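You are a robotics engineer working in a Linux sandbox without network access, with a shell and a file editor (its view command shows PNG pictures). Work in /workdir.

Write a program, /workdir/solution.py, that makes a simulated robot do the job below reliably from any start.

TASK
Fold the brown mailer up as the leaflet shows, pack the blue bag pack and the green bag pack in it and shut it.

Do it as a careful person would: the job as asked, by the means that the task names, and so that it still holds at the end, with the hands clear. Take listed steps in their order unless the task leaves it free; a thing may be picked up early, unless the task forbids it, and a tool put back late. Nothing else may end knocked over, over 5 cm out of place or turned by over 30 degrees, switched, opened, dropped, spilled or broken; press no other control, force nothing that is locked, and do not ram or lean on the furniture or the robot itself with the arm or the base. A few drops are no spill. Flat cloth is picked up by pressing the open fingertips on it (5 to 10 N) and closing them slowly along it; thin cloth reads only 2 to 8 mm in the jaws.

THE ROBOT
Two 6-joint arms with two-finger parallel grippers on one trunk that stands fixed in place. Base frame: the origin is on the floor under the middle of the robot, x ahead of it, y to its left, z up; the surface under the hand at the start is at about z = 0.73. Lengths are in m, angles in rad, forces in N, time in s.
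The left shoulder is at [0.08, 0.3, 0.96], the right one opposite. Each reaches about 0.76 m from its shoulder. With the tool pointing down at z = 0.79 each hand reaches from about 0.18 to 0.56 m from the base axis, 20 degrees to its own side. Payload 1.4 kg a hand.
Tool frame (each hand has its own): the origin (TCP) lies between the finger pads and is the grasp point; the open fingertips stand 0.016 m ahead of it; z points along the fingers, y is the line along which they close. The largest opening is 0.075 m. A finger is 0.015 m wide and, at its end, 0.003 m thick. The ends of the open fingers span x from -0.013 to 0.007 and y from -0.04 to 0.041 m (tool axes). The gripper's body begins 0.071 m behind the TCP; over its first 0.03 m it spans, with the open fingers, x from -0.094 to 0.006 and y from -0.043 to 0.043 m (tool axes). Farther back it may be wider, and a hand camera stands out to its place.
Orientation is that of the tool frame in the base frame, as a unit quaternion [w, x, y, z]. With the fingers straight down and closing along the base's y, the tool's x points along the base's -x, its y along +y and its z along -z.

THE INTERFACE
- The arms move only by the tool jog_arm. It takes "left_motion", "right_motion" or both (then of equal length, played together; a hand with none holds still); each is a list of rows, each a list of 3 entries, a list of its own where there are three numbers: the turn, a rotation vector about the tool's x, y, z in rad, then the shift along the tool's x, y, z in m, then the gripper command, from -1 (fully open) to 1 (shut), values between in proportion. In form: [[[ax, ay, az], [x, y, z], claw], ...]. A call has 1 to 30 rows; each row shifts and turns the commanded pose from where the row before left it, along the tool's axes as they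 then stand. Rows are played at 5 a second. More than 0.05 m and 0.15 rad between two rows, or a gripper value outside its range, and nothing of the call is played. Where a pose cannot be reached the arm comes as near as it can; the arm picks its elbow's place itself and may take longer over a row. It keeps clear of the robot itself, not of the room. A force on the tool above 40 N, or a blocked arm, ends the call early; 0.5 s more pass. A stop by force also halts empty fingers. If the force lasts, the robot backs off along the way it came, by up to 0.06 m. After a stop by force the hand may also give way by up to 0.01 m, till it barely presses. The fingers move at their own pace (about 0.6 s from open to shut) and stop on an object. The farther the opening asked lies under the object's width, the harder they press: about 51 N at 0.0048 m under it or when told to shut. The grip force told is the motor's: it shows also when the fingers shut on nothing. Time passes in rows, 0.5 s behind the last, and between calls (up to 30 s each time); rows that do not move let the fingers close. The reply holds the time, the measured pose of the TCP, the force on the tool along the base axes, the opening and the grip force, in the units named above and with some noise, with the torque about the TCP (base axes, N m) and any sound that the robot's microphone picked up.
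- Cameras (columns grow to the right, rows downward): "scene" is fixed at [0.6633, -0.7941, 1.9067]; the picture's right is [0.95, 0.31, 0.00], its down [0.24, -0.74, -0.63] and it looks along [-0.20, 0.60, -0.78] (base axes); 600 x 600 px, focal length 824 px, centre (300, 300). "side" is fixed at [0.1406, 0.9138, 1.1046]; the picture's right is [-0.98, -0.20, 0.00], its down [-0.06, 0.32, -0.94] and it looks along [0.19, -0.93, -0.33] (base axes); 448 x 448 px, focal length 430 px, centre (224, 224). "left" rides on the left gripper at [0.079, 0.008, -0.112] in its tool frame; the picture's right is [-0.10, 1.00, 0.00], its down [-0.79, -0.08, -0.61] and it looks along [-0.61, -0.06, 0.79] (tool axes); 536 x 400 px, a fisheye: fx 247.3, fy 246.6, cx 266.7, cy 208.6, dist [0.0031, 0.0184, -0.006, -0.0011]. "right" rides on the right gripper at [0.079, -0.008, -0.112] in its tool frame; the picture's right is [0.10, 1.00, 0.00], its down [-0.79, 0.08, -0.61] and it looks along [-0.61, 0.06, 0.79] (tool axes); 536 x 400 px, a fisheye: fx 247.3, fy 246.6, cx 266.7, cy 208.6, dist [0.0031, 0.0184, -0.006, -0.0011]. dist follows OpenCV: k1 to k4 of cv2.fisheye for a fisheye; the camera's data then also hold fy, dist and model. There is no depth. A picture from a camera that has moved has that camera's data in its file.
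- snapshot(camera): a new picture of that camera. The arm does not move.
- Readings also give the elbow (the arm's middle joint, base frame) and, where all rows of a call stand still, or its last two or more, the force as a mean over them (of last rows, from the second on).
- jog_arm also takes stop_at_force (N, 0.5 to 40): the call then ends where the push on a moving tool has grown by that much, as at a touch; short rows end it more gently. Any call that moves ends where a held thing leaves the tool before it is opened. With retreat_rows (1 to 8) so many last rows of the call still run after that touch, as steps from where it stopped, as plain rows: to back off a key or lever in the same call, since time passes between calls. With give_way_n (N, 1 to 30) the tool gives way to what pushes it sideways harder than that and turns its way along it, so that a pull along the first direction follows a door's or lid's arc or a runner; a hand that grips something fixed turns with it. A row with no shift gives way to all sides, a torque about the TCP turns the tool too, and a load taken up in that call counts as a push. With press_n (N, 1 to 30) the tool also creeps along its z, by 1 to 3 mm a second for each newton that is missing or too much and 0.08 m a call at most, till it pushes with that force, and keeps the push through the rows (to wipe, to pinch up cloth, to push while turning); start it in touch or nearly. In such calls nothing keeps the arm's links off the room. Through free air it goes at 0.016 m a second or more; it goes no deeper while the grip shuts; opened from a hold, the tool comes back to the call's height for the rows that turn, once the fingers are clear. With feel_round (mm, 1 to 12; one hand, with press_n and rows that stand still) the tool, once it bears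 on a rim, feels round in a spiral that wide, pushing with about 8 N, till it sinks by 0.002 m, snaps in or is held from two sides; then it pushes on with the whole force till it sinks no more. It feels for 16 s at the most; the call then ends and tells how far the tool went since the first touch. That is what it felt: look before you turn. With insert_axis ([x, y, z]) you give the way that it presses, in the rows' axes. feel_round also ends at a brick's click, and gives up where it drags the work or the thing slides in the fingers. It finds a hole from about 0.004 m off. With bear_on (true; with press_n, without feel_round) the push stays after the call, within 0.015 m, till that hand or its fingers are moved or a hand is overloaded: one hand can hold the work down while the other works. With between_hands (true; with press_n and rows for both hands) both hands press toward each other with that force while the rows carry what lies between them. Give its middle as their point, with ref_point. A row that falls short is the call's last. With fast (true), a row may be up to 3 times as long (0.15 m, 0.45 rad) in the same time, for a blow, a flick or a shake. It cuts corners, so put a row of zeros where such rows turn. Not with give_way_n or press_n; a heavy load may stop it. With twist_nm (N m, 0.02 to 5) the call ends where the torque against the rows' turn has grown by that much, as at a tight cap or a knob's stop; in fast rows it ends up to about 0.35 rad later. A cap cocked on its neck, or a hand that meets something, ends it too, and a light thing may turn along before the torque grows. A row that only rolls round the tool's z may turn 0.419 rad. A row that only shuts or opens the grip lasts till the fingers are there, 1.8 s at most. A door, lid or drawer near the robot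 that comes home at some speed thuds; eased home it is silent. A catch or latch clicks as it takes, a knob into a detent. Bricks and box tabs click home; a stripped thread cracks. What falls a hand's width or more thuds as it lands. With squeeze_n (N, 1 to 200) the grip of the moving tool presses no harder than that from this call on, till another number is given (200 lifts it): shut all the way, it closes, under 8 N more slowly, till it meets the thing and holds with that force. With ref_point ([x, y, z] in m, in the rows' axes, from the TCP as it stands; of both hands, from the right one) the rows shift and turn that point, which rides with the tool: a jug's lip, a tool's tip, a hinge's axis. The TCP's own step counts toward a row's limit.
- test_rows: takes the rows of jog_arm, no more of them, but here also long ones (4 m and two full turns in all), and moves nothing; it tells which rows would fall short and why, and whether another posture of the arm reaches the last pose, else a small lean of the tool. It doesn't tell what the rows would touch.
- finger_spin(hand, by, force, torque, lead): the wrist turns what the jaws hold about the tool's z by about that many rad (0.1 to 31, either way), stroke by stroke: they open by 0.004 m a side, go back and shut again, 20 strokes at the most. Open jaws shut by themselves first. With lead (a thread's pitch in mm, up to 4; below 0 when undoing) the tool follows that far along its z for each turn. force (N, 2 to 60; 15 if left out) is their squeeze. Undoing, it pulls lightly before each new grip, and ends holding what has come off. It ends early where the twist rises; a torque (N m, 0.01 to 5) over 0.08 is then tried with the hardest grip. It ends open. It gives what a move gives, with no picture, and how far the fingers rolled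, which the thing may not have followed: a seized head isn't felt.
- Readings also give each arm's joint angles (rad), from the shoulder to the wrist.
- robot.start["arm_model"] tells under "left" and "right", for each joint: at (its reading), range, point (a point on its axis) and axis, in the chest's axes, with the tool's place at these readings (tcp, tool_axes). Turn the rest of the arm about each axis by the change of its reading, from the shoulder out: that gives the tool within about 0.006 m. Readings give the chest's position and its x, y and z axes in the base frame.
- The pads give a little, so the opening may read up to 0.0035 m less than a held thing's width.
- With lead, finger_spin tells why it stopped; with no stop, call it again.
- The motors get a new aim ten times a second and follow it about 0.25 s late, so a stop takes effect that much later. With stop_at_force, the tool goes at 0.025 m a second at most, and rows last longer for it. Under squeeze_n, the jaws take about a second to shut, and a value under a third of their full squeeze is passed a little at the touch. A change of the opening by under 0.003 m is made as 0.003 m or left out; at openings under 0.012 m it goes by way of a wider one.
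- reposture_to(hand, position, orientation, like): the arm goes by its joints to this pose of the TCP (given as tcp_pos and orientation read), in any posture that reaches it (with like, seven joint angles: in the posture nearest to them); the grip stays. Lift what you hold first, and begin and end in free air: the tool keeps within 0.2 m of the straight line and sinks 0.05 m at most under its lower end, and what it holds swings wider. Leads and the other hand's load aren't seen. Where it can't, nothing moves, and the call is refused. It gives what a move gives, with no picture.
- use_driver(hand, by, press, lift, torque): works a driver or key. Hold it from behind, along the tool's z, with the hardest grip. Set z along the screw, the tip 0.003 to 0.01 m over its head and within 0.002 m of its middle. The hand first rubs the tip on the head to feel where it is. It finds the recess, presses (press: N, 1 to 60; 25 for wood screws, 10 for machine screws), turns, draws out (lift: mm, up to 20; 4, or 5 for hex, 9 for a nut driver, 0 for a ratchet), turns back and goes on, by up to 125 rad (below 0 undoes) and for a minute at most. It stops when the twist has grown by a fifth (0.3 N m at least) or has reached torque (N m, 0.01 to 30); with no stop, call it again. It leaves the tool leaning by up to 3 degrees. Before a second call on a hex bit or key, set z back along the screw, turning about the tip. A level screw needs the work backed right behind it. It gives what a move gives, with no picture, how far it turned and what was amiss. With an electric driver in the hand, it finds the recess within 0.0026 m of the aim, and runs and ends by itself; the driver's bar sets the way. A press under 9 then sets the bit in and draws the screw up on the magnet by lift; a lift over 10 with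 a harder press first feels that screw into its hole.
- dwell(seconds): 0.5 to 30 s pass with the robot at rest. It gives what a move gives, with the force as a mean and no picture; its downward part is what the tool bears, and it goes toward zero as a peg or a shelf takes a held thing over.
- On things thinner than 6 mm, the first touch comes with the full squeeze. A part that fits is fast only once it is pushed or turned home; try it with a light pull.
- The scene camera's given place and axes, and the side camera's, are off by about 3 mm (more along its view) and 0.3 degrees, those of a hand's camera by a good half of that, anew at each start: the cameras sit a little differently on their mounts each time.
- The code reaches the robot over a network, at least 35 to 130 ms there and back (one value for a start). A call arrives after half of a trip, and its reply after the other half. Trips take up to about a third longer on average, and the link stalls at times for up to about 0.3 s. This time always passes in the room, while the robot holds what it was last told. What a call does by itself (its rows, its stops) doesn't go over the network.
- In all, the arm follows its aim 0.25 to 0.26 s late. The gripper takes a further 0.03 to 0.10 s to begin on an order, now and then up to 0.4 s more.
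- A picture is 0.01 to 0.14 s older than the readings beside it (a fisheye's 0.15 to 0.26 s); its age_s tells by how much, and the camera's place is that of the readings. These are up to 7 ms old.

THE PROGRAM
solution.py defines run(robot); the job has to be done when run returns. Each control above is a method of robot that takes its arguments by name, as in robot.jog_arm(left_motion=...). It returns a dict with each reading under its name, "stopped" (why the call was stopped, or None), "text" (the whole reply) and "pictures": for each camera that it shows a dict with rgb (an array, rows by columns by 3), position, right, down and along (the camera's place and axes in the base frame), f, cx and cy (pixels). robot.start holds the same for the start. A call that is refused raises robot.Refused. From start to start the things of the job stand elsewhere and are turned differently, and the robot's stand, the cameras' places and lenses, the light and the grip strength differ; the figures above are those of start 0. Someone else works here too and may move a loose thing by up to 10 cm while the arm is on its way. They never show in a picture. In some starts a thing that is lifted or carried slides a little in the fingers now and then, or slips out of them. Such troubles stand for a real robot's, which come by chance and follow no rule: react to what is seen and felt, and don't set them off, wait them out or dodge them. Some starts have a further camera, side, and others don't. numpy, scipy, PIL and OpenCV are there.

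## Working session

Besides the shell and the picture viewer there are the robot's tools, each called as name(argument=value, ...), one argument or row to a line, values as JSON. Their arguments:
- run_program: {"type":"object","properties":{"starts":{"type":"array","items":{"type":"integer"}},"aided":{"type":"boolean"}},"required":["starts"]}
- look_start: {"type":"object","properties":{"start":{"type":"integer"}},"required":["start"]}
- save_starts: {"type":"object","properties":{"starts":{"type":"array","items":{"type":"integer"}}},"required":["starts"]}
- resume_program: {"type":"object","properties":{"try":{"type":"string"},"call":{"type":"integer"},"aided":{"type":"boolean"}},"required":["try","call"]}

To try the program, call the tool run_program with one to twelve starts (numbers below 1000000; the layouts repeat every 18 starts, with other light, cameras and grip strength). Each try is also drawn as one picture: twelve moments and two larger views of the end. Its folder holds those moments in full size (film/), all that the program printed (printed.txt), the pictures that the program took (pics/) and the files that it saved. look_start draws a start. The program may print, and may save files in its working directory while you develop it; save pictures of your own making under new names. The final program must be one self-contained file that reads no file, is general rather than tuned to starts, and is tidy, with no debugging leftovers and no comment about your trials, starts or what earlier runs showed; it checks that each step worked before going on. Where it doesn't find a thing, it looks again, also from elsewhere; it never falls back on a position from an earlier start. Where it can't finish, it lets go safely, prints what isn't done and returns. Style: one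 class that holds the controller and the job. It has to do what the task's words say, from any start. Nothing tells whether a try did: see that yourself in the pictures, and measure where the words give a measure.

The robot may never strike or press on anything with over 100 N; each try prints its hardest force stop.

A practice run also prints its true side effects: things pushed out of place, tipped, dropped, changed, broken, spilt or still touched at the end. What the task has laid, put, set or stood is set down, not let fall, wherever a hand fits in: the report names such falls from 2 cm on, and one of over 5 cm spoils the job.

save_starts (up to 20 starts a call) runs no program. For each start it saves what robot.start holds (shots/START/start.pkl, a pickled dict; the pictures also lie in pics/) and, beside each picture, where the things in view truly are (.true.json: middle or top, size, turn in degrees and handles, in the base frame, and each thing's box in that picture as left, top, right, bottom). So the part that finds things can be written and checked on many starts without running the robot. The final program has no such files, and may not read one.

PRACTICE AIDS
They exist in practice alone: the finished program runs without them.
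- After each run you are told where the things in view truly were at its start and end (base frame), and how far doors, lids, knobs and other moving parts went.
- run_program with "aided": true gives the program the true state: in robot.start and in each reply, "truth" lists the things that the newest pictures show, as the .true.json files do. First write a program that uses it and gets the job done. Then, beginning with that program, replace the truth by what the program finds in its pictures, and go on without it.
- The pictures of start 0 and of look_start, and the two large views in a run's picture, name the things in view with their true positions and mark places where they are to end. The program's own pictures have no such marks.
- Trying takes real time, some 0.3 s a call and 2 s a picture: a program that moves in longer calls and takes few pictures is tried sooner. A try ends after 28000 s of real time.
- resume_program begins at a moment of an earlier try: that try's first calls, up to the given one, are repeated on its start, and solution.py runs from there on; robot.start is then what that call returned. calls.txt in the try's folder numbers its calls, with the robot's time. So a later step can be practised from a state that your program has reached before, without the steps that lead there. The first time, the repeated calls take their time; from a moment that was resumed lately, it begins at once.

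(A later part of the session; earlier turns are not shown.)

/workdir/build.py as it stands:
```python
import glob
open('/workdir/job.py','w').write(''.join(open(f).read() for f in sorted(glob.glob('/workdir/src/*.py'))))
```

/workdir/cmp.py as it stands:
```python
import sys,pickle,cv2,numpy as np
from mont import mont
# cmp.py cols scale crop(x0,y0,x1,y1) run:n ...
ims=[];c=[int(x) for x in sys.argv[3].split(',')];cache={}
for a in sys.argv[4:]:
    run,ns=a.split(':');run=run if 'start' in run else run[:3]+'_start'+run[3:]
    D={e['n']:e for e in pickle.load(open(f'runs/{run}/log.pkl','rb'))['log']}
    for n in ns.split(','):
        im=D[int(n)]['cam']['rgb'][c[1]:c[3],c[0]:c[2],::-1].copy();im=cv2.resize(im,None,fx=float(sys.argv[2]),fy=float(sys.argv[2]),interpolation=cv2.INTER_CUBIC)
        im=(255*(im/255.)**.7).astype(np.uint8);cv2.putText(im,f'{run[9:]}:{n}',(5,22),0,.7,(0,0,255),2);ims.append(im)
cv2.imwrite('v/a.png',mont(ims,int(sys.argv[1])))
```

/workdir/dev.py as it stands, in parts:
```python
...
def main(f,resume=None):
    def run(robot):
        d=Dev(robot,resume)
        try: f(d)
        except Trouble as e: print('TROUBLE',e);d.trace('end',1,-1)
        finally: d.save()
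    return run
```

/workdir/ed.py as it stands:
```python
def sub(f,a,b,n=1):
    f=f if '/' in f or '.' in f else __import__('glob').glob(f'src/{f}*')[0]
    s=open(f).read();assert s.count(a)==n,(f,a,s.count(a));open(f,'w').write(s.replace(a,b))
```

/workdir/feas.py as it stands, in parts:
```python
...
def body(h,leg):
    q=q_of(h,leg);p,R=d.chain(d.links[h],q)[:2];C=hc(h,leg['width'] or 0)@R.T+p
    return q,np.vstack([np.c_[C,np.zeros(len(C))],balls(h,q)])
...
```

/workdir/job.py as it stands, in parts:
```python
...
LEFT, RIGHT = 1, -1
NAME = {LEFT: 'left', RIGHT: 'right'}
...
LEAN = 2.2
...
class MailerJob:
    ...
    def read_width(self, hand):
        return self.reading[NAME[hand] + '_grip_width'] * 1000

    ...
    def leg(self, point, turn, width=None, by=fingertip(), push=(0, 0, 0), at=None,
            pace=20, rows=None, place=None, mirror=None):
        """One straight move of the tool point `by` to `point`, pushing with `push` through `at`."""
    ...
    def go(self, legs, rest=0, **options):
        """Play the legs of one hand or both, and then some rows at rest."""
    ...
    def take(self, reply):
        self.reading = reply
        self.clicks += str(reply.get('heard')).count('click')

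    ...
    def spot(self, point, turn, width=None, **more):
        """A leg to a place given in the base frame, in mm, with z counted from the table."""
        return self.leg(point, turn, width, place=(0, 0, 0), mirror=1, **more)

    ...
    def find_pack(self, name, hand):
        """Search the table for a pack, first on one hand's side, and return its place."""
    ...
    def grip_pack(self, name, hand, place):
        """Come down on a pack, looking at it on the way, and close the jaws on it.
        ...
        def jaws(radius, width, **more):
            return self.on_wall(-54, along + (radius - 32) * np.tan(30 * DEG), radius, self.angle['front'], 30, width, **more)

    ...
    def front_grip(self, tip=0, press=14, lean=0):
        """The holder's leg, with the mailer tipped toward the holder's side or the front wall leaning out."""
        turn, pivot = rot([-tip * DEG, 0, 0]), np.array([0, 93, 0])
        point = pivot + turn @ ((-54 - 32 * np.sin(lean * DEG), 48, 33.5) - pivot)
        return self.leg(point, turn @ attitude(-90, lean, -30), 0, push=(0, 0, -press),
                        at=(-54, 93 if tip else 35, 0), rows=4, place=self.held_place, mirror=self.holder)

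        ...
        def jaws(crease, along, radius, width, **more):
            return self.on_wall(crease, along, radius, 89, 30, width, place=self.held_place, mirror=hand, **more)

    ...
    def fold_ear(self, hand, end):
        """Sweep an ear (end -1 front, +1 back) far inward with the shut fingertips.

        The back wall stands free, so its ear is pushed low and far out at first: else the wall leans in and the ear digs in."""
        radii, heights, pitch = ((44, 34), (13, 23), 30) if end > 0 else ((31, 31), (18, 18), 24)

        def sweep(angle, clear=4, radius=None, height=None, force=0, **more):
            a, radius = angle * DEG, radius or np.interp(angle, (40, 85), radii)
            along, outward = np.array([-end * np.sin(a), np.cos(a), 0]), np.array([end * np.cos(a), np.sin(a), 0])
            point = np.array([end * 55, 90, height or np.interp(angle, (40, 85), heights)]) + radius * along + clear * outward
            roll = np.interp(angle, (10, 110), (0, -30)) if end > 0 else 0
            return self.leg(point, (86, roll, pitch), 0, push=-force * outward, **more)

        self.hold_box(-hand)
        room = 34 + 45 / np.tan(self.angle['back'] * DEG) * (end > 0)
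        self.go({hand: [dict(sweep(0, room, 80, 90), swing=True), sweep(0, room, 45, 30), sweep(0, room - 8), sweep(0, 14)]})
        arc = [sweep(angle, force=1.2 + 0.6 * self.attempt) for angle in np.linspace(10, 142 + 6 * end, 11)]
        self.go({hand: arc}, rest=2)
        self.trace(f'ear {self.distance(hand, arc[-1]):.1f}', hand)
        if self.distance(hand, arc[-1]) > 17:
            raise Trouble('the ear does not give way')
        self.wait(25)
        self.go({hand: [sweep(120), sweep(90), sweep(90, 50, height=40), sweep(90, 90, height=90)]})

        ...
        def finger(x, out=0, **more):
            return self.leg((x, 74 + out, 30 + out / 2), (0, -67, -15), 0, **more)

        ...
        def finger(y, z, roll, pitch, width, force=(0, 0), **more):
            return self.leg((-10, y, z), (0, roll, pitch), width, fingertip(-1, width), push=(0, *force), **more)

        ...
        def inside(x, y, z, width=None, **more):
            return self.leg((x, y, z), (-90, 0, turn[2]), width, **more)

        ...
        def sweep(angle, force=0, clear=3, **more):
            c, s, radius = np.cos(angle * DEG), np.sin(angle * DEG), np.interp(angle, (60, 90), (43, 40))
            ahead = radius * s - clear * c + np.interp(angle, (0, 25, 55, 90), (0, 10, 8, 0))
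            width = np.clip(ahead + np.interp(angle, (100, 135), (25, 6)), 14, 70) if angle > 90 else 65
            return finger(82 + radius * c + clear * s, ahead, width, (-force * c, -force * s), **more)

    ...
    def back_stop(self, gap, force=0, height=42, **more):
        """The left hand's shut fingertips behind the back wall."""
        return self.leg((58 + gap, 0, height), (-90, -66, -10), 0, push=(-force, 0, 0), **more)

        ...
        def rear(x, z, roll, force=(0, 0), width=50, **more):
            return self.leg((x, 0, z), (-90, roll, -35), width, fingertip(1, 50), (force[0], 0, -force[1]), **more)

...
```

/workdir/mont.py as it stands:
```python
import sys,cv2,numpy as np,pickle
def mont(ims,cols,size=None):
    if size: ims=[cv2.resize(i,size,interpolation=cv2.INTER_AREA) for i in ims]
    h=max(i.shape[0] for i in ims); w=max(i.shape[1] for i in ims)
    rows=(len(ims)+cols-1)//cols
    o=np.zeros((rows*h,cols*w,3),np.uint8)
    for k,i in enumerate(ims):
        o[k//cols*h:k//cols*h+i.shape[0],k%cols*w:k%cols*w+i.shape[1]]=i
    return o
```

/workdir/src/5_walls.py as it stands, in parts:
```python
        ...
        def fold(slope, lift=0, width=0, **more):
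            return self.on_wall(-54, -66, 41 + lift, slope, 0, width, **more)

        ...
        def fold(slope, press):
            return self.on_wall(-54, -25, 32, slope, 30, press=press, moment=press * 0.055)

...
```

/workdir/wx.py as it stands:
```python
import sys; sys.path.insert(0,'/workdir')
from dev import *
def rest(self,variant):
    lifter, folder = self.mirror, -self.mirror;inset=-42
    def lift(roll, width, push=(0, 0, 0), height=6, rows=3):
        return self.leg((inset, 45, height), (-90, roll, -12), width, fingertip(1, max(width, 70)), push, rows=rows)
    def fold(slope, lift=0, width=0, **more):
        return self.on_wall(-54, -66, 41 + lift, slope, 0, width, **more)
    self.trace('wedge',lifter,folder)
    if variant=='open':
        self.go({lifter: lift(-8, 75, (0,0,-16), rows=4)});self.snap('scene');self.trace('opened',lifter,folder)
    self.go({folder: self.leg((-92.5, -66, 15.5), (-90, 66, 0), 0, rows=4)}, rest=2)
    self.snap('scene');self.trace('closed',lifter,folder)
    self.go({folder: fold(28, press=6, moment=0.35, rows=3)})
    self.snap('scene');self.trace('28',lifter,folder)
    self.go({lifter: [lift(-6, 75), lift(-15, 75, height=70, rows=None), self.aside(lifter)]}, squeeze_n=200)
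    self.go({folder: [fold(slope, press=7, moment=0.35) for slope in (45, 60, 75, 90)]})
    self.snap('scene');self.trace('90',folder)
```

resume_program(
  try="091_start1011",
  call=159,
  aided=true,
)

```text
start 1011: the program ran to its end; ended at 476 s after 14 calls; force stops 0; side effects: order box front is still touched; order box left back ear is still touched; picture: runs/092_start1011/film.png
truly, at the start (base frame, m): brown mailer middle [0.485, -0.023, 0.731], turned -90.0 degrees; blue bag pack middle [0.484, 0.349, 0.738], turned 135.0 degrees; brown mailer inside top [0.489, -0.023, 0.733], turned -90.0 degrees; green bag pack middle [0.613, -0.371, 0.738], turned -159.0 degrees; brown mailer right front ear middle [0.403, -0.137, 0.731], turned to -0.0 degrees (shut 90.0, open 0.0); brown mailer left front ear middle [0.404, 0.091, 0.731], turned to -0.0 degrees (shut 90.0, open 0.0); brown mailer right wall top middle [0.485, -0.179, 0.731], turned to 0.0 degrees (shut 90.0, open 0.0); brown mailer right outer wall middle [0.485, -0.146, 0.731], turned to -0.0 degrees (shut 90.0, open 0.0); brown mailer right inner wall middle [0.485, -0.211, 0.731], turned to 0.0 degrees (shut 90.0, open 0.0); brown mailer front wall middle [0.402, -0.023, 0.731], turned to 0.0 degrees (shut 90.0, open 0.0); brown mailer left outer wall middle [0.486, 0.1, 0.731], turned to -0.0 degrees (shut 90.0, open 0.0); brown mailer left wall top middle [0.486, 0.133, 0.731], turned to 0.0 degrees (shut 90.0, open 0.0); brown mailer left inner wall middle [0.486, 0.165, 0.731], turned to 0.0 degrees (shut 90.0, open 0.0); brown mailer right back ear middle [0.567, -0.137, 0.731], turned to 0.0 degrees (shut 90.0, open 0.0); brown mailer left back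 ear middle [0.568, 0.09, 0.731], turned to 0.0 degrees (shut 90.0, open 0.0); brown mailer back wall middle [0.569, -0.023, 0.731], turned to -0.0 degrees (shut 90.0, open 0.0)
truly, at the end (base frame, m): brown mailer middle [0.422, -0.01, 0.732], turned -91.0 degrees; blue bag pack middle [0.424, 0.461, 0.738], turned -179.0 degrees; brown mailer inside top [0.426, -0.01, 0.733], turned -91.0 degrees; green bag pack middle [0.422, -0.476, 0.738], turned 179.0 degrees; brown mailer left back ear middle [0.456, 0.082, 0.761], turned to 82.7 degrees (shut 90.0, open 0.0); brown mailer left outer wall middle [0.424, 0.113, 0.732], turned to 0.0 degrees (shut 90.0, open 0.0); brown mailer left front ear middle [0.393, 0.082, 0.76], turned to 86.1 degrees (shut 90.0, open 0.0); brown mailer front wall middle [0.368, -0.01, 0.761], turned to 90.0 degrees (shut 90.0, open 0.0); brown mailer left wall top middle [0.424, 0.146, 0.732], turned to 0.1 degrees (shut 90.0, open 0.0); brown mailer right front ear middle [0.364, -0.123, 0.76], turned to -8.0 degrees (shut 90.0, open 0.0); brown mailer left inner wall middle [0.425, 0.178, 0.732], turned to -0.1 degrees (shut 90.0, open 0.0); brown mailer left lid wing middle [0.485, 0.093, 0.843], turned to 0.7 degrees (shut 90.0, open 0.0); brown mailer right outer wall middle [0.421, -0.133, 0.732], turned to 0.7 degrees (shut 90.0, open 0.0); brown mailer back wall middle [0.478, -0.011, 0.761], turned to 86.2 degrees (shut 90.0, open 0.0); brown mailer right wall top middle [0.421, -0.166, 0.732], turned to 1.2 degrees (shut 90.0, open 0.0); brown mailer right back ear middle [0.48, -0.124, 0.759], turned to -6.9 degrees (shut 90.0, open 0.0)
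truly, parts that move: brown mailer right front ear turns from 90 (shut) to 0 (open) degrees: -0 at the start, -20.1 to -0 on the way, -8 at the end; brown mailer left front ear turns from 90 (shut) to 0 (open) degrees: -0 at the start, -20.1 to 144.3 on the way, 86.1 at the end; brown mailer right wall top turns from 90 (shut) to 0 (open) degrees: 0 at the start, -0.1 to 1.4 on the way, 1.2 at the end; brown mailer right outer wall turns from 90 (shut) to 0 (open) degrees: -0 at the start, -0 to 4.7 on the way, 0.7 at the end; brown mailer right inner wall turns from 90 (shut) to 0 (open) degrees: 0 at the start, 0 to 0.2 on the way, 0.1 at the end; brown mailer front wall turns from 90 (shut) to 0 (open) degrees: 0 at the start, 0 to 145.2 on the way, 90 at the end; brown mailer left outer wall turns from 90 (shut) to 0 (open) degrees: -0 at the start, -0 to 1.7 on the way, 0 at the end; brown mailer left wall top turns from 90 (shut) to 0 (open) degrees: 0 at the start, 0 to 0.1 on the way, 0.1 at the end
```

```bash
cd /workdir && cut -c1-170 runs/092_start1011/full.txt; python cmp.py 3 1.6 130,130,430,350 0921011:161,163,165,167,169,171
```

```text
[161] at l[ 66.8 136.3  12.8] F[ 5.9  1.3 -1.7] w0.0 | [422 -10  -1] z0 t0 back=86 front=90 Lbe=-7 Lfe=86 Rbe=-7 Rfe=-8
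[163] 10 l[ 46.8 135.   14.8] F[ 5.1  2.  -2. ] w0.0 | [422 -10  -1] z0 t0 back=86 front=90 Lbe=17 Lfe=86 Rbe=-7 Rfe=-8
[165] 24 l[ 35.3 131.8  14.5] F[ 4.5  1.5 -1.7] w0.0 | [422 -10  -1] z0 t0 back=86 front=90 Lbe=32 Lfe=86 Rbe=-7 Rfe=-8
[167] 38 l[ 24.9 127.6  14.9] F[ 4.8  2.  -1.5] w0.0 | [422 -10  -1] z0 t0 back=86 front=90 Lbe=45 Lfe=86 Rbe=-7 Rfe=-8
[169] 51 l[ 16.9 118.7  15.5] F[ 3.8  1.2 -3.1] w0.0 | [422 -10  -1] z0 t0 back=86 front=90 Lbe=59 Lfe=86 Rbe=-7 Rfe=-8
[171] 65 l[ 14.9 109.3  19.8] F[ 5.   1.6 -3. ] w0.0 | [422 -10  -1] z0 t0 back=86 front=90 Lbe=71 Lfe=86 Rbe=-7 Rfe=-8
[173] 79 l[ 14.2 101.   22.5] F[ 3.7  1.5 -2.8] w0.0 | [422 -10  -1] z0 t0 back=86 front=90 Lbe=83 Lfe=86 Rbe=-7 Rfe=-8
```

View /workdir/v/a.png

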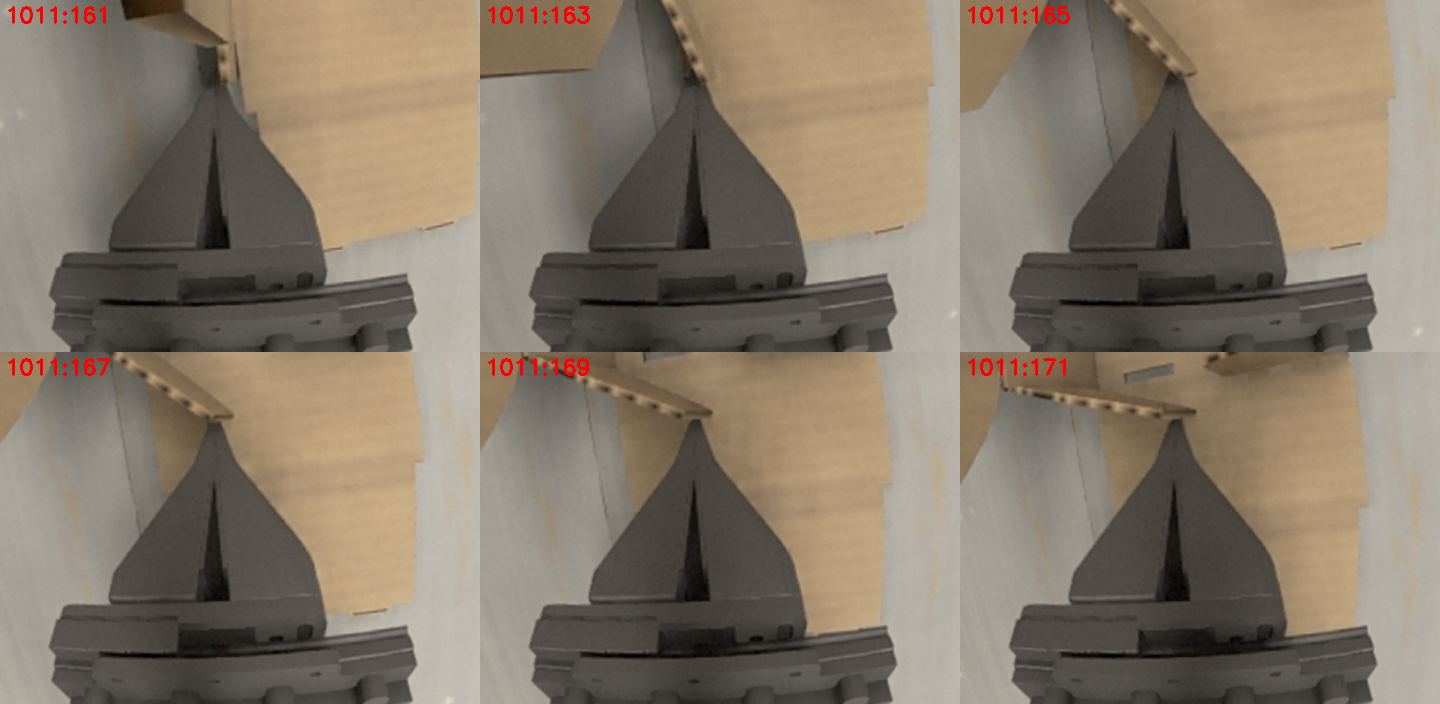

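```bash
cd /workdir && python - <<'EOF'
from ed import sub
sub('6',"""        radii, heights, pitch = ((44, 34), (13, 23), 30) if end > 0 else ((31, 31), (18, 18), 24)
""","""        start = (39, 34, 42, 31, 37)[self.attempt]
        radii, heights, pitch = ((start, 32), (13, 23), 30) if end > 0 else ((31, 31), (18, 18), 24)
""")
s=open('wx.py').read()
s=s.replace("""    self.go({folder: self.leg((-92.5, -66, 15.5), (-90, 66, 0), 0, rows=4)}, rest=2)
""","""    if variant=='steps':
        self.go({folder: [self.leg((-92.5, -66, 15.5), (-90, 66, 0), w, rows=3) for w in (8,0)]}, rest=2)
    else: self.go({folder: self.leg((-92.5, -66, 15.5), (-90, 66, 0), 0, rows=4)}, rest=2)
""")
open('wx.py','w').write(s)
EOF
python build.py; cat > solution.py <<'EOF'
import sys; sys.path.insert(0,'/workdir')
from wx import *
run=main(lambda d:rest(d,'steps'),('091_start30',126))
EOF
```

```text
(no output)
```

resume_program(
  try="091_start30",
  call=126,
  aided=true,
)

```text
start 30: the program ran to its end; ended at 290 s after 7 calls; force stops 0; side effects: order box front is still touched; picture: runs/093_start30/film.png
truly, at the start (base frame, m): brown mailer middle [0.422, 0.109, 0.731], turned 19.0 degrees; blue bag pack middle [0.526, 0.44, 0.738], turned -21.0 degrees; brown mailer inside top [0.421, 0.113, 0.733], turned 19.0 degrees; green bag pack middle [0.292, -0.182, 0.738], turned 158.0 degrees; brown mailer left inner wall middle [0.244, 0.048, 0.731], turned to 0.0 degrees (shut 90.0, open 0.0); brown mailer left front ear middle [0.341, -0.006, 0.731], turned to -0.0 degrees (shut 90.0, open 0.0); brown mailer left wall top middle [0.275, 0.058, 0.731], turned to 0.0 degrees (shut 90.0, open 0.0); brown mailer left outer wall middle [0.306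, 0.069, 0.731], turned to -0.0 degrees (shut 90.0, open 0.0); brown mailer left back ear middle [0.288, 0.15, 0.731], turned to 0.0 degrees (shut 90.0, open 0.0); brown mailer front wall middle [0.449, 0.03, 0.731], turned to 0.0 degrees (shut 90.0, open 0.0); brown mailer tuck flap middle [0.342, 0.339, 0.731], turned to -0.0 degrees (shut 90.0, open 0.0); brown mailer back wall middle [0.395, 0.188, 0.731], turned to -0.0 degrees (shut 90.0, open 0.0); brown mailer left lid wing middle [0.27, 0.232, 0.731], turned to 0.0 degrees (shut 90.0, open 0.0); brown mailer lid middle [0.368, 0.266, 0.731], turned to -0.0 degrees (shut 90.0, open 0.0); brown mailer right front ear middle [0.556, 0.068, 0.731], turned to -0.0 degrees (shut 90.0, open 0.0); brown mailer right outer wall middle [0.538, 0.149, 0.731], turned to -0.0 degrees (shut 90.0, open 0.0)
truly, at the end (base frame, m): brown mailer middle [0.413, -0.04, 0.731], turned -30.0 degrees; blue bag pack middle [0.38, 0.465, 0.738], turned 1.0 degrees; brown mailer inside top [0.415, -0.036, 0.733], turned -30.0 degrees; green bag pack middle [0.375, -0.471, 0.738], turned -180.0 degrees; brown mailer right front ear middle [0.485, -0.144, 0.76], turned to 0.0 degrees (shut 90.0, open 0.0); brown mailer front wall middle [0.386, -0.087, 0.761], turned to 89.5 degrees (shut 90.0, open 0.0); brown mailer right outer wall middle [0.52, -0.101, 0.732], turned to 0.0 degrees (shut 90.0, open 0.0); brown mailer right wall top middle [0.549, -0.118, 0.732], turned to 0.0 degrees (shut 90.0, open 0.0); brown mailer right inner wall middle [0.577, -0.134, 0.732], turned to 0.0 degrees (shut 90.0, open 0.0); brown mailer right back ear middle [0.553, -0.025, 0.732], turned to 0.0 degrees (shut 90.0, open 0.0); brown mailer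 back wall middle [0.455, 0.033, 0.732], turned to 0.0 degrees (shut 90.0, open 0.0); brown mailer left front ear middle [0.288, -0.03, 0.76], turned to 0.0 degrees (shut 90.0, open 0.0); brown mailer left outer wall middle [0.307, 0.021, 0.732], turned to 0.5 degrees (shut 90.0, open 0.0); brown mailer right lid wing middle [0.586, 0.052, 0.732], turned to 0.1 degrees (shut 90.0, open 0.0); brown mailer left back ear middle [0.356, 0.088, 0.732], turned to 0.7 degrees (shut 90.0, open 0.0); brown mailer left wall top middle [0.278, 0.038, 0.732], turned to 0.0 degrees (shut 90.0, open 0.0)
truly, parts that move: brown mailer left inner wall turns from 90 (shut) to 0 (open) degrees: 0 at the start, 0 to 0 on the way, 0 at the end; brown mailer left front ear turns from 90 (shut) to 0 (open) degrees: -0 at the start, -0 to -0 on the way, 0 at the end; brown mailer left wall top turns from 90 (shut) to 0 (open) degrees: 0 at the start, 0 to 0 on the way, 0 at the end; brown mailer left outer wall turns from 90 (shut) to 0 (open) degrees: -0 at the start, -0 to 0.8 on the way, 0.5 at the end; brown mailer left back ear turns from 90 (shut) to 0 (open) degrees: 0 at the start, 0 to 0.7 on the way, 0.7 at the end; brown mailer front wall turns from 90 (shut) to 0 (open) degrees: 0 at the start, 0 to 89.5 on the way, 89.5 at the end; brown mailer tuck flap turns from 90 (shut) to 0 (open) degrees: -0 at the start, -0 to 0.1 on the way, 0.1 at the end; brown mailer back wall turns from 90 (shut) to 0 (open) degrees: -0 at the start, -0 to -0 on the way, 0 at the end
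```

```bash
cd /workdir && cut -c1-220 runs/093_start30/full.txt; grep -h -E "\] (pinch|wedge)|STOP" runs/091_start*/full.txt | cut -c1-120;  for r in runs/091_start*; do grep -m1 "grip front wall" $r/full.txt | cut -c1-130; done
```

```text
[126] wedge l[-85.1  47.9  10.5] F[ 2.1  3.1 13.6] w74.7 r[-87.1 -66.2  11.4] F[-2.3  0.3  4.1] w25.8 | [416 -39  61] z0 t0 front=11
[128] closed l[-86.4  48.4  10.5] F[ 0.6  2.6 11.7] w74.7 r[-93.6 -64.2  14.3] F[ 2.9 -1.4 -4.5] w2.5 | [416 -42  60] z0 t0 front=23
[130] 28 l[-86.4  48.6  10. ] F[ 1.3  2.5 11. ] w74.7 r[-94.4 -64.3  14.6] F[-1.   1.9  2.4] w2.5 | [415 -43  59] z-0 t0 front=28
[133] 90 r[-57.8 -63.7  36.5] F[-4.7  0.7  5.8] w2.5 | [413 -40  60] z-0 t0 front=90
[96] pinch r[-81.9  51.8   7.6] F[-5.6 -5.1 11.2] w61.2 | [431  32 -60] z-0 t0 front=11
[97] wedge l[-87.9 -63.8  11.1] F[-2.1  1.3  3.7] w26.0 | [431  32 -60] z-0 t0 front=11
[96] pinch r[-81.8  47.6   6.6] F[-4.8 -4.3 13.2] w58.7 | [454  24 -60] z-0 t0 front=10
[97] wedge l[-88.9 -66.4  12.7] F[-3.4  1.8  5.2] w25.5 | [454  24 -60] z-0 t0 front=10
[96] pinch l[-81.2  49.1   7.7] F[-4.6 -3.2 12.3] w64.2 | [436 -39  59] z-0 t0 front=11
[97] wedge r[-87.5 -66.2  11. ] F[-2.6  1.7  3.8] w26.4 | [436 -38  59] z-0 t0 front=11
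STOP 396 stopped in row 8 (right hand): the held thing left the tool; the commanded pose is now the measured one []
[115] pinch r[-82.4  50.4   7.2] F[-5.3 -4.6 12.1] w61.6 | [437  36 -61] z-0 t0 front=11
[116] wedge l[-87.3 -63.1  11.6] F[-3.5  1.4  4. ] w25.9 | [437  36 -61] z-0 t0 front=11
STOP 417 stopped in row 6 (right hand): the held thing left the tool; the commanded pose is now the measured one []
[98] pinch l[-81.6  49.2   8.2] F[-4.8 -4.6 11.6] w64.6 | [435 -37  61] z-0 t0 front=11
[99] wedge r[-90.4 -70.1  11.1] F[-4.   0.3  4.1] w26.2 | [435 -25  66] z-0 t0 front=5
STOP 104 stopped in row 9 (right hand): the held thing left the tool; the commanded pose is now the measured one []
[134] pinch l[-81.4  50.    7.6] F[-4.8 -3.9 12.7] w61.9 | [436 -40  62] z-0 t0 front=11
[135] wedge r[-87.5 -70.   11.7] F[-3.8  1.2  3.5] w25.9 | [437 -37  63] z0 t0 front=10
[89] pinch r[-82.   48.8   8.1] F[-4.5 -4.5 13.1] w62.1 | [440  32 -61] z-0 t0 front=11
[90] wedge l[-87.3 -66.3  11.6] F[-5.3  1.2  4.2] w26.1 | [440  32 -61] z-0 t0 front=11
[124] pinch l[-80.1  48.1   9.1] F[-4.6 -3.3 11.4] w65.5 | [416 -40  61] z-0 t0 front=12
[125] wedge r[-87.6 -65.7  11.1] F[-3.8  0.8  4.6] w25.8 | [416 -40  61] z-0 t0 front=12
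STOP 127 stopped in row 2 (left hand): the force on the tool passed its limit at 40 N (the readings are from after the s
[156] pinch l[-79.9  48.7   9.8] F[-5.4 -3.7 12.4] w64.9 | [415 -35  62] z-0 t0 front=21
[157] wedge r[-87.  -64.5  12.1] F[-1.5  0.   3.6] w26.0 | [415 -35  62] z-0 t0 front=21
[117] pinch r[-81.5  50.1   7.6] F[-5.2 -3.6 13.1] w61.5 | [393  39 -59] z-0 t0 front=11
[118] wedge l[-90.1 -68.2  13.4] F[-2.7 -0.3  5.7] w26.4 | [393  39 -59] z-0 t0 front=11
[99] grip front wall l[-90.9 -64.4  13.7] F[ 6.6 -0.  -5.6] w2.6 | [430  30 -61] z-0 t0 front=23
[99] grip front wall l[-89.6 -67.5  15.5] F[ 6.  -1.3 -5.7] w2.5 | [454  21 -60] z-0 t0 front=23
[99] grip front wall r[-89.7 -67.4  13.2] F[ 7.1 -1.  -6.6] w2.5 | [435 -37  59] z-0 t0 front=23
[118] grip front wall l[-89.5 -64.5  13.6] F[ 6.  -0.3 -5.6] w2.4 | [436  36 -61] z-0 t0 front=23
[101] grip front wall r[-91.4 -69.6  11.8] F[ 4.4 -1.2 -5.1] w2.2 | [435 -22  66] z-0 t0 front=14
[92] grip front wall l[-88.1 -67.6  13.5] F[ 6.5 -1.3 -5.8] w2.6 | [439  32 -61] z-0 t0 front=23
[159] grip front wall r[-91.5 -64.6  12.2] F[ 6.5 -0.4 -5.7] w2.5 | [413 -37  61] z-0 t0 front=23
[120] grip front wall l[-92.9 -67.6  15.5] F[ 5.7 -0.6 -6.4] w2.7 | [393  38 -58] z-0 t0 front=23
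```

```bash
cd /workdir && python - <<'EOF'
from ed import sub
sub('5',"""        self.go({folder: self.leg((-92.5, -66, 15.5), (-90, 66, 0), 0, rows=4)}, rest=2)
""","""        self.go({folder: [self.leg((-92.5, -66, 15.5), (-90, 66, 0), width, rows=3) for width in (8, 0)]}, rest=2)
""")
sub('1',"""        self.take(self.robot.jog_arm(**{NAME[hand] + '_motion': rows[hand] for hand in rows}, **options))
        stop = self.reading['stopped'] or next((key for key in self.reading if 'out of reach' in key), None)
""","""        try:
            self.take(self.robot.jog_arm(**{NAME[hand] + '_motion': rows[hand] for hand in rows}, **options))
            stop = self.reading['stopped'] or next((key for key in self.reading if 'out of reach' in key), None)
        except self.robot.Refused as refusal:
            stop = f'a move is refused: {refusal}'
""")
EOF
python final.py; cat > solution.py <<'EOF'
import sys; sys.path.insert(0,'/workdir')
from dev import *
def f(d):
    d.QUIET=True
    d.fold({('back ear', LEFT): 88}, 38, d.fold_ear, LEFT, 1)
    d.fold({('front ear', RIGHT): 88}, 38, d.fold_ear, RIGHT, -1)
    d.fold({('back ear', RIGHT): 88}, 38, d.fold_ear, RIGHT, 1)
    for stage in (d.roll_sides,d.pack,d.fold_flaps,d.shut): stage()
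    print('done')
run=main(f,('091_start1011','fold_ear1-1'))
EOF
```

```text
never called {'__init__', 'run'}
undefined set()
unused globals set()
1540 lines, longest 136
```

resume_program(
  try="091_start1011",
  call=159,
  aided=true,
)

```text
start 1011: the program ran to its end; ended at 1143 s after 254 calls; force stops 0; side effects: none; picture: runs/094_start1011/film.png
truly, at the start (base frame, m): brown mailer middle [0.485, -0.023, 0.731], turned -90.0 degrees; blue bag pack middle [0.484, 0.349, 0.738], turned 135.0 degrees; brown mailer inside top [0.489, -0.023, 0.733], turned -90.0 degrees; green bag pack middle [0.613, -0.371, 0.738], turned -159.0 degrees; brown mailer right front ear middle [0.403, -0.137, 0.731], turned to -0.0 degrees (shut 90.0, open 0.0); brown mailer left front ear middle [0.404, 0.091, 0.731], turned to -0.0 degrees (shut 90.0, open 0.0); brown mailer right wall top middle [0.485, -0.179, 0.731], turned to 0.0 degrees (shut 90.0, open 0.0); brown mailer right outer wall middle [0.485, -0.146, 0.731], turned to -0.0 degrees (shut 90.0, open 0.0); brown mailer right inner wall middle [0.485, -0.211, 0.731], turned to 0.0 degrees (shut 90.0, open 0.0); brown mailer front wall middle [0.402, -0.023, 0.731], turned to 0.0 degrees (shut 90.0, open 0.0); brown mailer left outer wall middle [0.486, 0.1, 0.731], turned to -0.0 degrees (shut 90.0, open 0.0); brown mailer left wall top middle [0.486, 0.133, 0.731], turned to 0.0 degrees (shut 90.0, open 0.0); brown mailer left inner wall middle [0.486, 0.165, 0.731], turned to 0.0 degrees (shut 90.0, open 0.0); brown mailer right back ear middle [0.567, -0.137, 0.731], turned to 0.0 degrees (shut 90.0, open 0.0); brown mailer left back ear middle [0.568, 0.09, 0.731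], turned to 0.0 degrees (shut 90.0, open 0.0); brown mailer back wall middle [0.569, -0.023, 0.731], turned to -0.0 degrees (shut 90.0, open 0.0)
truly, at the end (base frame, m): brown mailer middle [0.437, -0.086, 0.731], turned 9.0 degrees; blue bag pack middle [0.435, -0.088, 0.741], turned -171.0 degrees; brown mailer inside top [0.437, -0.082, 0.733], turned 9.0 degrees; green bag pack middle [0.438, -0.089, 0.758], turned 10.0 degrees; brown mailer left front ear middle [0.353, -0.13, 0.76], turned to 89.5 degrees (shut 90.0, open 0.0); brown mailer left wall top middle [0.348, -0.1, 0.791], turned to 80.9 degrees (shut 90.0, open 0.0); brown mailer front wall middle [0.446, -0.139, 0.761], turned to 89.4 degrees (shut 90.0, open 0.0); brown mailer tuck flap middle [0.445, -0.136, 0.76], turned to 88.1 degrees (shut 90.0, open 0.0); brown mailer left outer wall middle [0.345, -0.1, 0.761], turned to 89.6 degrees (shut 90.0, open 0.0); brown mailer left inner wall middle [0.352, -0.099, 0.763], turned to 98.3 degrees (shut 90.0, open 0.0); brown mailer left lid wing middle [0.361, -0.097, 0.767], turned to 103.2 degrees (shut 90.0, open 0.0); brown mailer lid middle [0.437, -0.085, 0.788], turned to 91.5 degrees (shut 90.0, open 0.0); brown mailer right front ear middle [0.531, -0.102, 0.76], turned to 89.5 degrees (shut 90.0, open 0.0); brown mailer right wall top middle [0.527, -0.072, 0.791], turned to 80.9 degrees (shut 90.0, open 0.0); brown mailer right lid wing middle [0.513, -0.073, 0.767], turned to 103.3 degrees (shut 90.0, open 0.0); brown mailer back wall middle [0.429, -0.033, 0.761], turned to 91.0 degrees (shut 90.0, open 0.0)
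truly, parts that move: brown mailer right front ear turns from 90 (shut) to 0 (open) degrees: -0 at the start, -8 to 146.6 on the way, 89.5 at the end; brown mailer left front ear turns from 90 (shut) to 0 (open) degrees: -0 at the start, -0 to 90 on the way, 89.5 at the end; brown mailer right wall top turns from 90 (shut) to 0 (open) degrees: 0 at the start, 0 to 95.7 on the way, 80.9 at the end; brown mailer right outer wall turns from 90 (shut) to 0 (open) degrees: -0 at the start, -0 to 90.4 on the way, 89.6 at the end; brown mailer right inner wall turns from 90 (shut) to 0 (open) degrees: 0 at the start, 0 to 111.2 on the way, 98.3 at the end; brown mailer front wall turns from 90 (shut) to 0 (open) degrees: 0 at the start, 0 to 92.5 on the way, 89.4 at the end; brown mailer left outer wall turns from 90 (shut) to 0 (open) degrees: -0 at the start, -0 to 90.4 on the way, 89.6 at the end; brown mailer left wall top turns from 90 (shut) to 0 (open) degrees: 0 at the start, 0 to 98.5 on the way, 80.9 at the end
done
```

```bash
cd /workdir && grep -E "\] ear|WITHDRAW|STOP|MARK" runs/094_start1011/full.txt | cut -c1-150
```

```text
[161] ear 3.8 l[36.9 65.3 26.1] F[-4.2  2.8  2.9] w0.0 | [422 -10  -1] z0 t0 back=74 front=90 Lbe=144 Lfe=86 Rbe=-7? Rfe=-8
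MARK fold_ear11 166 t=506.1
[182] ear 4.0 r[-33.8  68.2  17.4] F[ 5.2 -0.3 -2.1] w0.0 | [424  -7   0] z0 t0 back=75 front=89 Lbe=88 Lfe=86 Rbe=-7 Rfe=145
MARK fold_ear-1-1 187 t=570.8
[189] ear 4.9 r[37.4 61.3 24.8] F[-2.9  1.3  2.1] w0.0 | [424  -7   0] z0 t0 back=76 front=89 Lbe=88 Lfe=86 Rbe=149 Rfe=88
MARK fold_ear-11 194 t=614.6
MARK roll_side-1 215 t=657.8
MARK roll_side1 244 t=710.7
MARK blue 277 t=777.8
MARK green 314 t=857.7
MARK fold_wing1 332 t=917.3
MARK fold_wing-1 356 t=984.3
MARK crease_tuck 381 t=1042.6
MARK crease_lid 391 t=1073.4
MARK tuck_lid 406 t=1109.8
MARK press_lid 413 t=1142.5
```

```bash
cd /workdir && python final.py >/dev/null; awk 'length>124{print FILENAME":"FNR": "$0}' final_solution.py; grep -n "#" final_solution.py; grep -n "print(" final_solution.py
```

```text
final_solution.py:514:             legs = [self.spot(tip, R, min(self.read_width(hand) + 22, 75), rows=4), self.spot(0.7 * tip + 0.3 * back, R, pace=7),
final_solution.py:517:                 legs += [self.spot((275, back[1], height + 20), (-hand * 65, 0, -10)), self.spot((275, hand * 150, 180), (-hand * 40,))]
final_solution.py:764:         poses = [self.free((x, hand * y, 230), (hand * heel,)) for x, y, heel in ((180, 110, -62), (300, 250, 0), (180, 510, 65))]
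final_solution.py:840:             point = grid[np.argmin(np.hypot(1.5 * (halfway[:, 0] - self.depth - 10), halfway[:, 1] - middle[1] - hand * 170))]
final_solution.py:988:             return self.on_wall(-54, along + (radius - 32) * np.tan(30 * DEG), radius, self.angle['front'], 30, width, **more)
final_solution.py:1174:         The back wall stands free, so its ear is pushed low and far out at first: else the wall leans in and the ear digs in."""
final_solution.py:1181:             point = np.array([end * 55, 90, height or np.interp(angle, (40, 85), heights)]) + radius * along + clear * outward
final_solution.py:1187:         self.go({hand: [dict(sweep(0, room, 80, 90), swing=True), sweep(0, room, 45, 30), sweep(0, room - 8), sweep(0, 14)]})
final_solution.py:1215:             return finger(93 + 100 * c, 100 * s, np.interp(angle, (45, 90), (-45, -10)), np.interp(angle, (10, 60), (0, -36)),
final_solution.py:1227:             return self.leg((-10, 93 + 42 * c + 3 * s, 42 * s), (0, max(angle - 112, -62), np.interp(angle, (40, 90), (-10, -36))),
final_solution.py:1255:         self.go({hand: [jaws(28, 38, rows=4), jaws(16, 38, rows=6), jaws(18, 0, rows=7)], -hand: self.front_grip(lean=LEAN)},
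final_solution.py:1299:             point, turn, middle = self.grip_pack(name, hand, self.find_pack(name, hand) if self.attempt else self.packs[name])
final_solution.py:1300:             self.go({hand: [self.spot(point + [0, 0, 20], turn), inside(150, 230, 40), inside(-8, 210, 80), inside(-8, middle, 80)]})
final_solution.py:1346:         self.go({hand: [sweep(angle, np.interp(angle, (60, 120, 150), (push, 2.5, 0)), pace=12) for angle in range(45, 166, 15)] +
final_solution.py:1415:         """Push the tuck flap in over the front wall, against the other hand, and press the lid down with the rear finger."""
final_solution.py:1425:         push = [self.on_tuck(np.interp(share, (0, 0.6), (lid, level)), tuck + share * (114 - tuck), 35, (most * share, 1.5), rows=2)
final_solution.py:1432:         self.go({RIGHT: [rear(0, 79, 16, (0, 4), rows=4), rear(-15, 83, 10, (-2, 4), rows=4), rear(-28, 82, 5, (-2, 5), rows=4),
20:# Arm: the six moving joints, their stiffness, and the lag that friction and sag give them.
27:# Errors of an arm, as expected value and spread: joint offsets (6), shift and tilt of the
28:# shoulder (3 + 3), shift and tilt of the camera (3 + 3), backlash (6), joint scale (6).
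217:    # ------------------------------------------------------------------ kinematics
334:    # ---------------------------------------------------------------------- motion
523:    # ----------------------------------------------------------------------- sight
746:    # ---------------------------------------------------------------------- survey
872:    # ----------------------------------------------------------------------- packs
970:    # -------------------------------------------------------- front and back walls
1120:    # --------------------------------------------------------- ears and side walls
1272:    # ------------------------------------------------------------- packing and lid
1449:    # --------------------------------------------------------------------- the job
1457:                print(f'Setback: {trouble}.')
1476:                print(f'Setback: {trouble}.')
1534:                print(f'Stopped, because {trouble}. Not done: ' + '; '.join(text for text, _ in stages[index:]) + '.')
1536:        print('The mailer is folded, packed and shut.')
```

```bash
cd /workdir && cp job.py job_before_wrap.py && python - <<'EOF'
from ed import sub
sub('1',"""            legs = [self.spot(tip, R, min(self.read_width(hand) + 22, 75), rows=4), self.spot(0.7 * tip + 0.3 * back, R, pace=7),
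                    self.spot(back, R, 75, pace=7), self.spot((*back[:2], height), R)]""",
"""            legs = [self.spot(tip, R, min(self.read_width(hand) + 22, 75), rows=4),
                    self.spot(0.7 * tip + 0.3 * back, R, pace=7),
                    self.spot(back, R, 75, pace=7), self.spot((*back[:2], height), R)]""")
sub('1',"""(-hand * 65, 0, -10)), self.spot((275, hand * 150, 180), (-hand * 40,))]""","""(-hand * 65, 0, -10)),
                         self.spot((275, hand * 150, 180), (-hand * 40,))]""")
sub('3',"""(hand * heel,)) for x, y, heel in ((180""","""(hand * heel,))
                 for x, y, heel in ((180""")
sub('3',"""np.hypot(1.5 * (halfway[:, 0] - self.depth - 10), halfway[:, 1]""","""np.hypot(1.5 * (halfway[:, 0] - self.depth - 10),
                                            halfway[:, 1]""")
sub('5',"""radius, self.angle['front'], 30, width, **more)""","""radius,
                                self.angle['front'], 30, width, **more)""")
sub('6',"""        The back wall stands free, so its ear is pushed low and far out at first: else the wall leans in and the ear digs in.\"\"\"""",
"""        The back wall stands free, so its ear is pushed low and far out at first:
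        else the wall leans in and the ear digs into the side flap.\"\"\"""")
sub('6',"""            point = np.array([end * 55, 90, height or np.interp(angle, (40, 85), heights)]) + radius * along + clear * outward
""","""            point = (np.array([end * 55, 90, height or np.interp(angle, (40, 85), heights)]) +
                     radius * along + clear * outward)
""")
sub('6',"""sweep(0, room, 45, 30), sweep(0, room - 8)""","""sweep(0, room, 45, 30),
                        sweep(0, room - 8)""")
sub('6',"""(-45, -10)), np.interp(angle, (10, 60), (0, -36)),
                          np.interp(angle, (60, 90), (0, 20)), (-force * s, force * c), **more)""","""(-45, -10)),
                          np.interp(angle, (10, 60), (0, -36)), np.interp(angle, (60, 90), (0, 20)),
                          (-force * s, force * c), **more)""")
sub('6',"""42 * s), (0, max(angle - 112, -62)""","""42 * s),
                            (0, max(angle - 112, -62)""")
sub('6',"""jaws(18, 0, rows=7)], -hand: self.front_grip(lean=LEAN)},
                squeeze_n=200)""","""jaws(18, 0, rows=7)],
                 -hand: self.front_grip(lean=LEAN)}, squeeze_n=200)""")
sub('7',"""self.grip_pack(name, hand, self.find_pack(name, hand) if self.attempt else self.packs[name])""","""self.grip_pack(name, hand,
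                                                 self.find_pack(name, hand) if self.attempt else self.packs[name])""")
sub('7',"""inside(150, 230, 40), inside(-8, 210, 80)""","""inside(150, 230, 40),
                            inside(-8, 210, 80)""")
sub('7',"""(push, 2.5, 0)), pace=12) for angle in range(45, 166, 15)] +
                       [finger(45, 5, 0, rows=4)]}, rest=2)""","""(push, 2.5, 0)), pace=12)
                        for angle in range(45, 166, 15)] + [finger(45, 5, 0, rows=4)]}, rest=2)""")
sub('7','''"""Push the tuck flap in over the front wall, against the other hand, and press the lid down with the rear finger."""''',
'''"""Push the tuck flap in over the front wall, against the other hand; the rear finger presses the lid down."""''')
sub('7',"""35, (most * share, 1.5), rows=2)
                for share in shares]""","""35,
                             (most * share, 1.5), rows=2) for share in shares]""")
sub('7',"""(-2, 4), rows=4), rear(-28, 82, 5, (-2, 5), rows=4),
                         rear(-28, 64, 5, (0, 7), rows=5)], LEFT: self.back_stop(0, rows=4)})""","""(-2, 4), rows=4),
                         rear(-28, 82, 5, (-2, 5), rows=4), rear(-28, 64, 5, (0, 7), rows=5)],
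                 LEFT: self.back_stop(0, rows=4)})""")
EOF
python final.py; python - <<'EOF'
import ast
def norm(f):
    t=ast.parse(open(f).read())
    for n in ast.walk(t):
        if isinstance(n,(ast.FunctionDef,ast.ClassDef,ast.Module)) and ast.get_docstring(n): n.body=n.body[1:]
    return ast.dump(t)
print('same code:',norm('job.py')==norm('job_before_wrap.py'))
EOF
rm job_before_wrap.py; cp final_solution.py solution.py; cp -r src old/src_ctx15b; grep -n -E "open\(|pickle|truth|sys\.|import " solution.py
```

```text
never called {'run', '__init__'}
undefined set()
unused globals set()
1553 lines, longest 124
same code: True
7:import re
8:from contextlib import suppress
9:from types import SimpleNamespace
11:import cv2
12:import numpy as np
```

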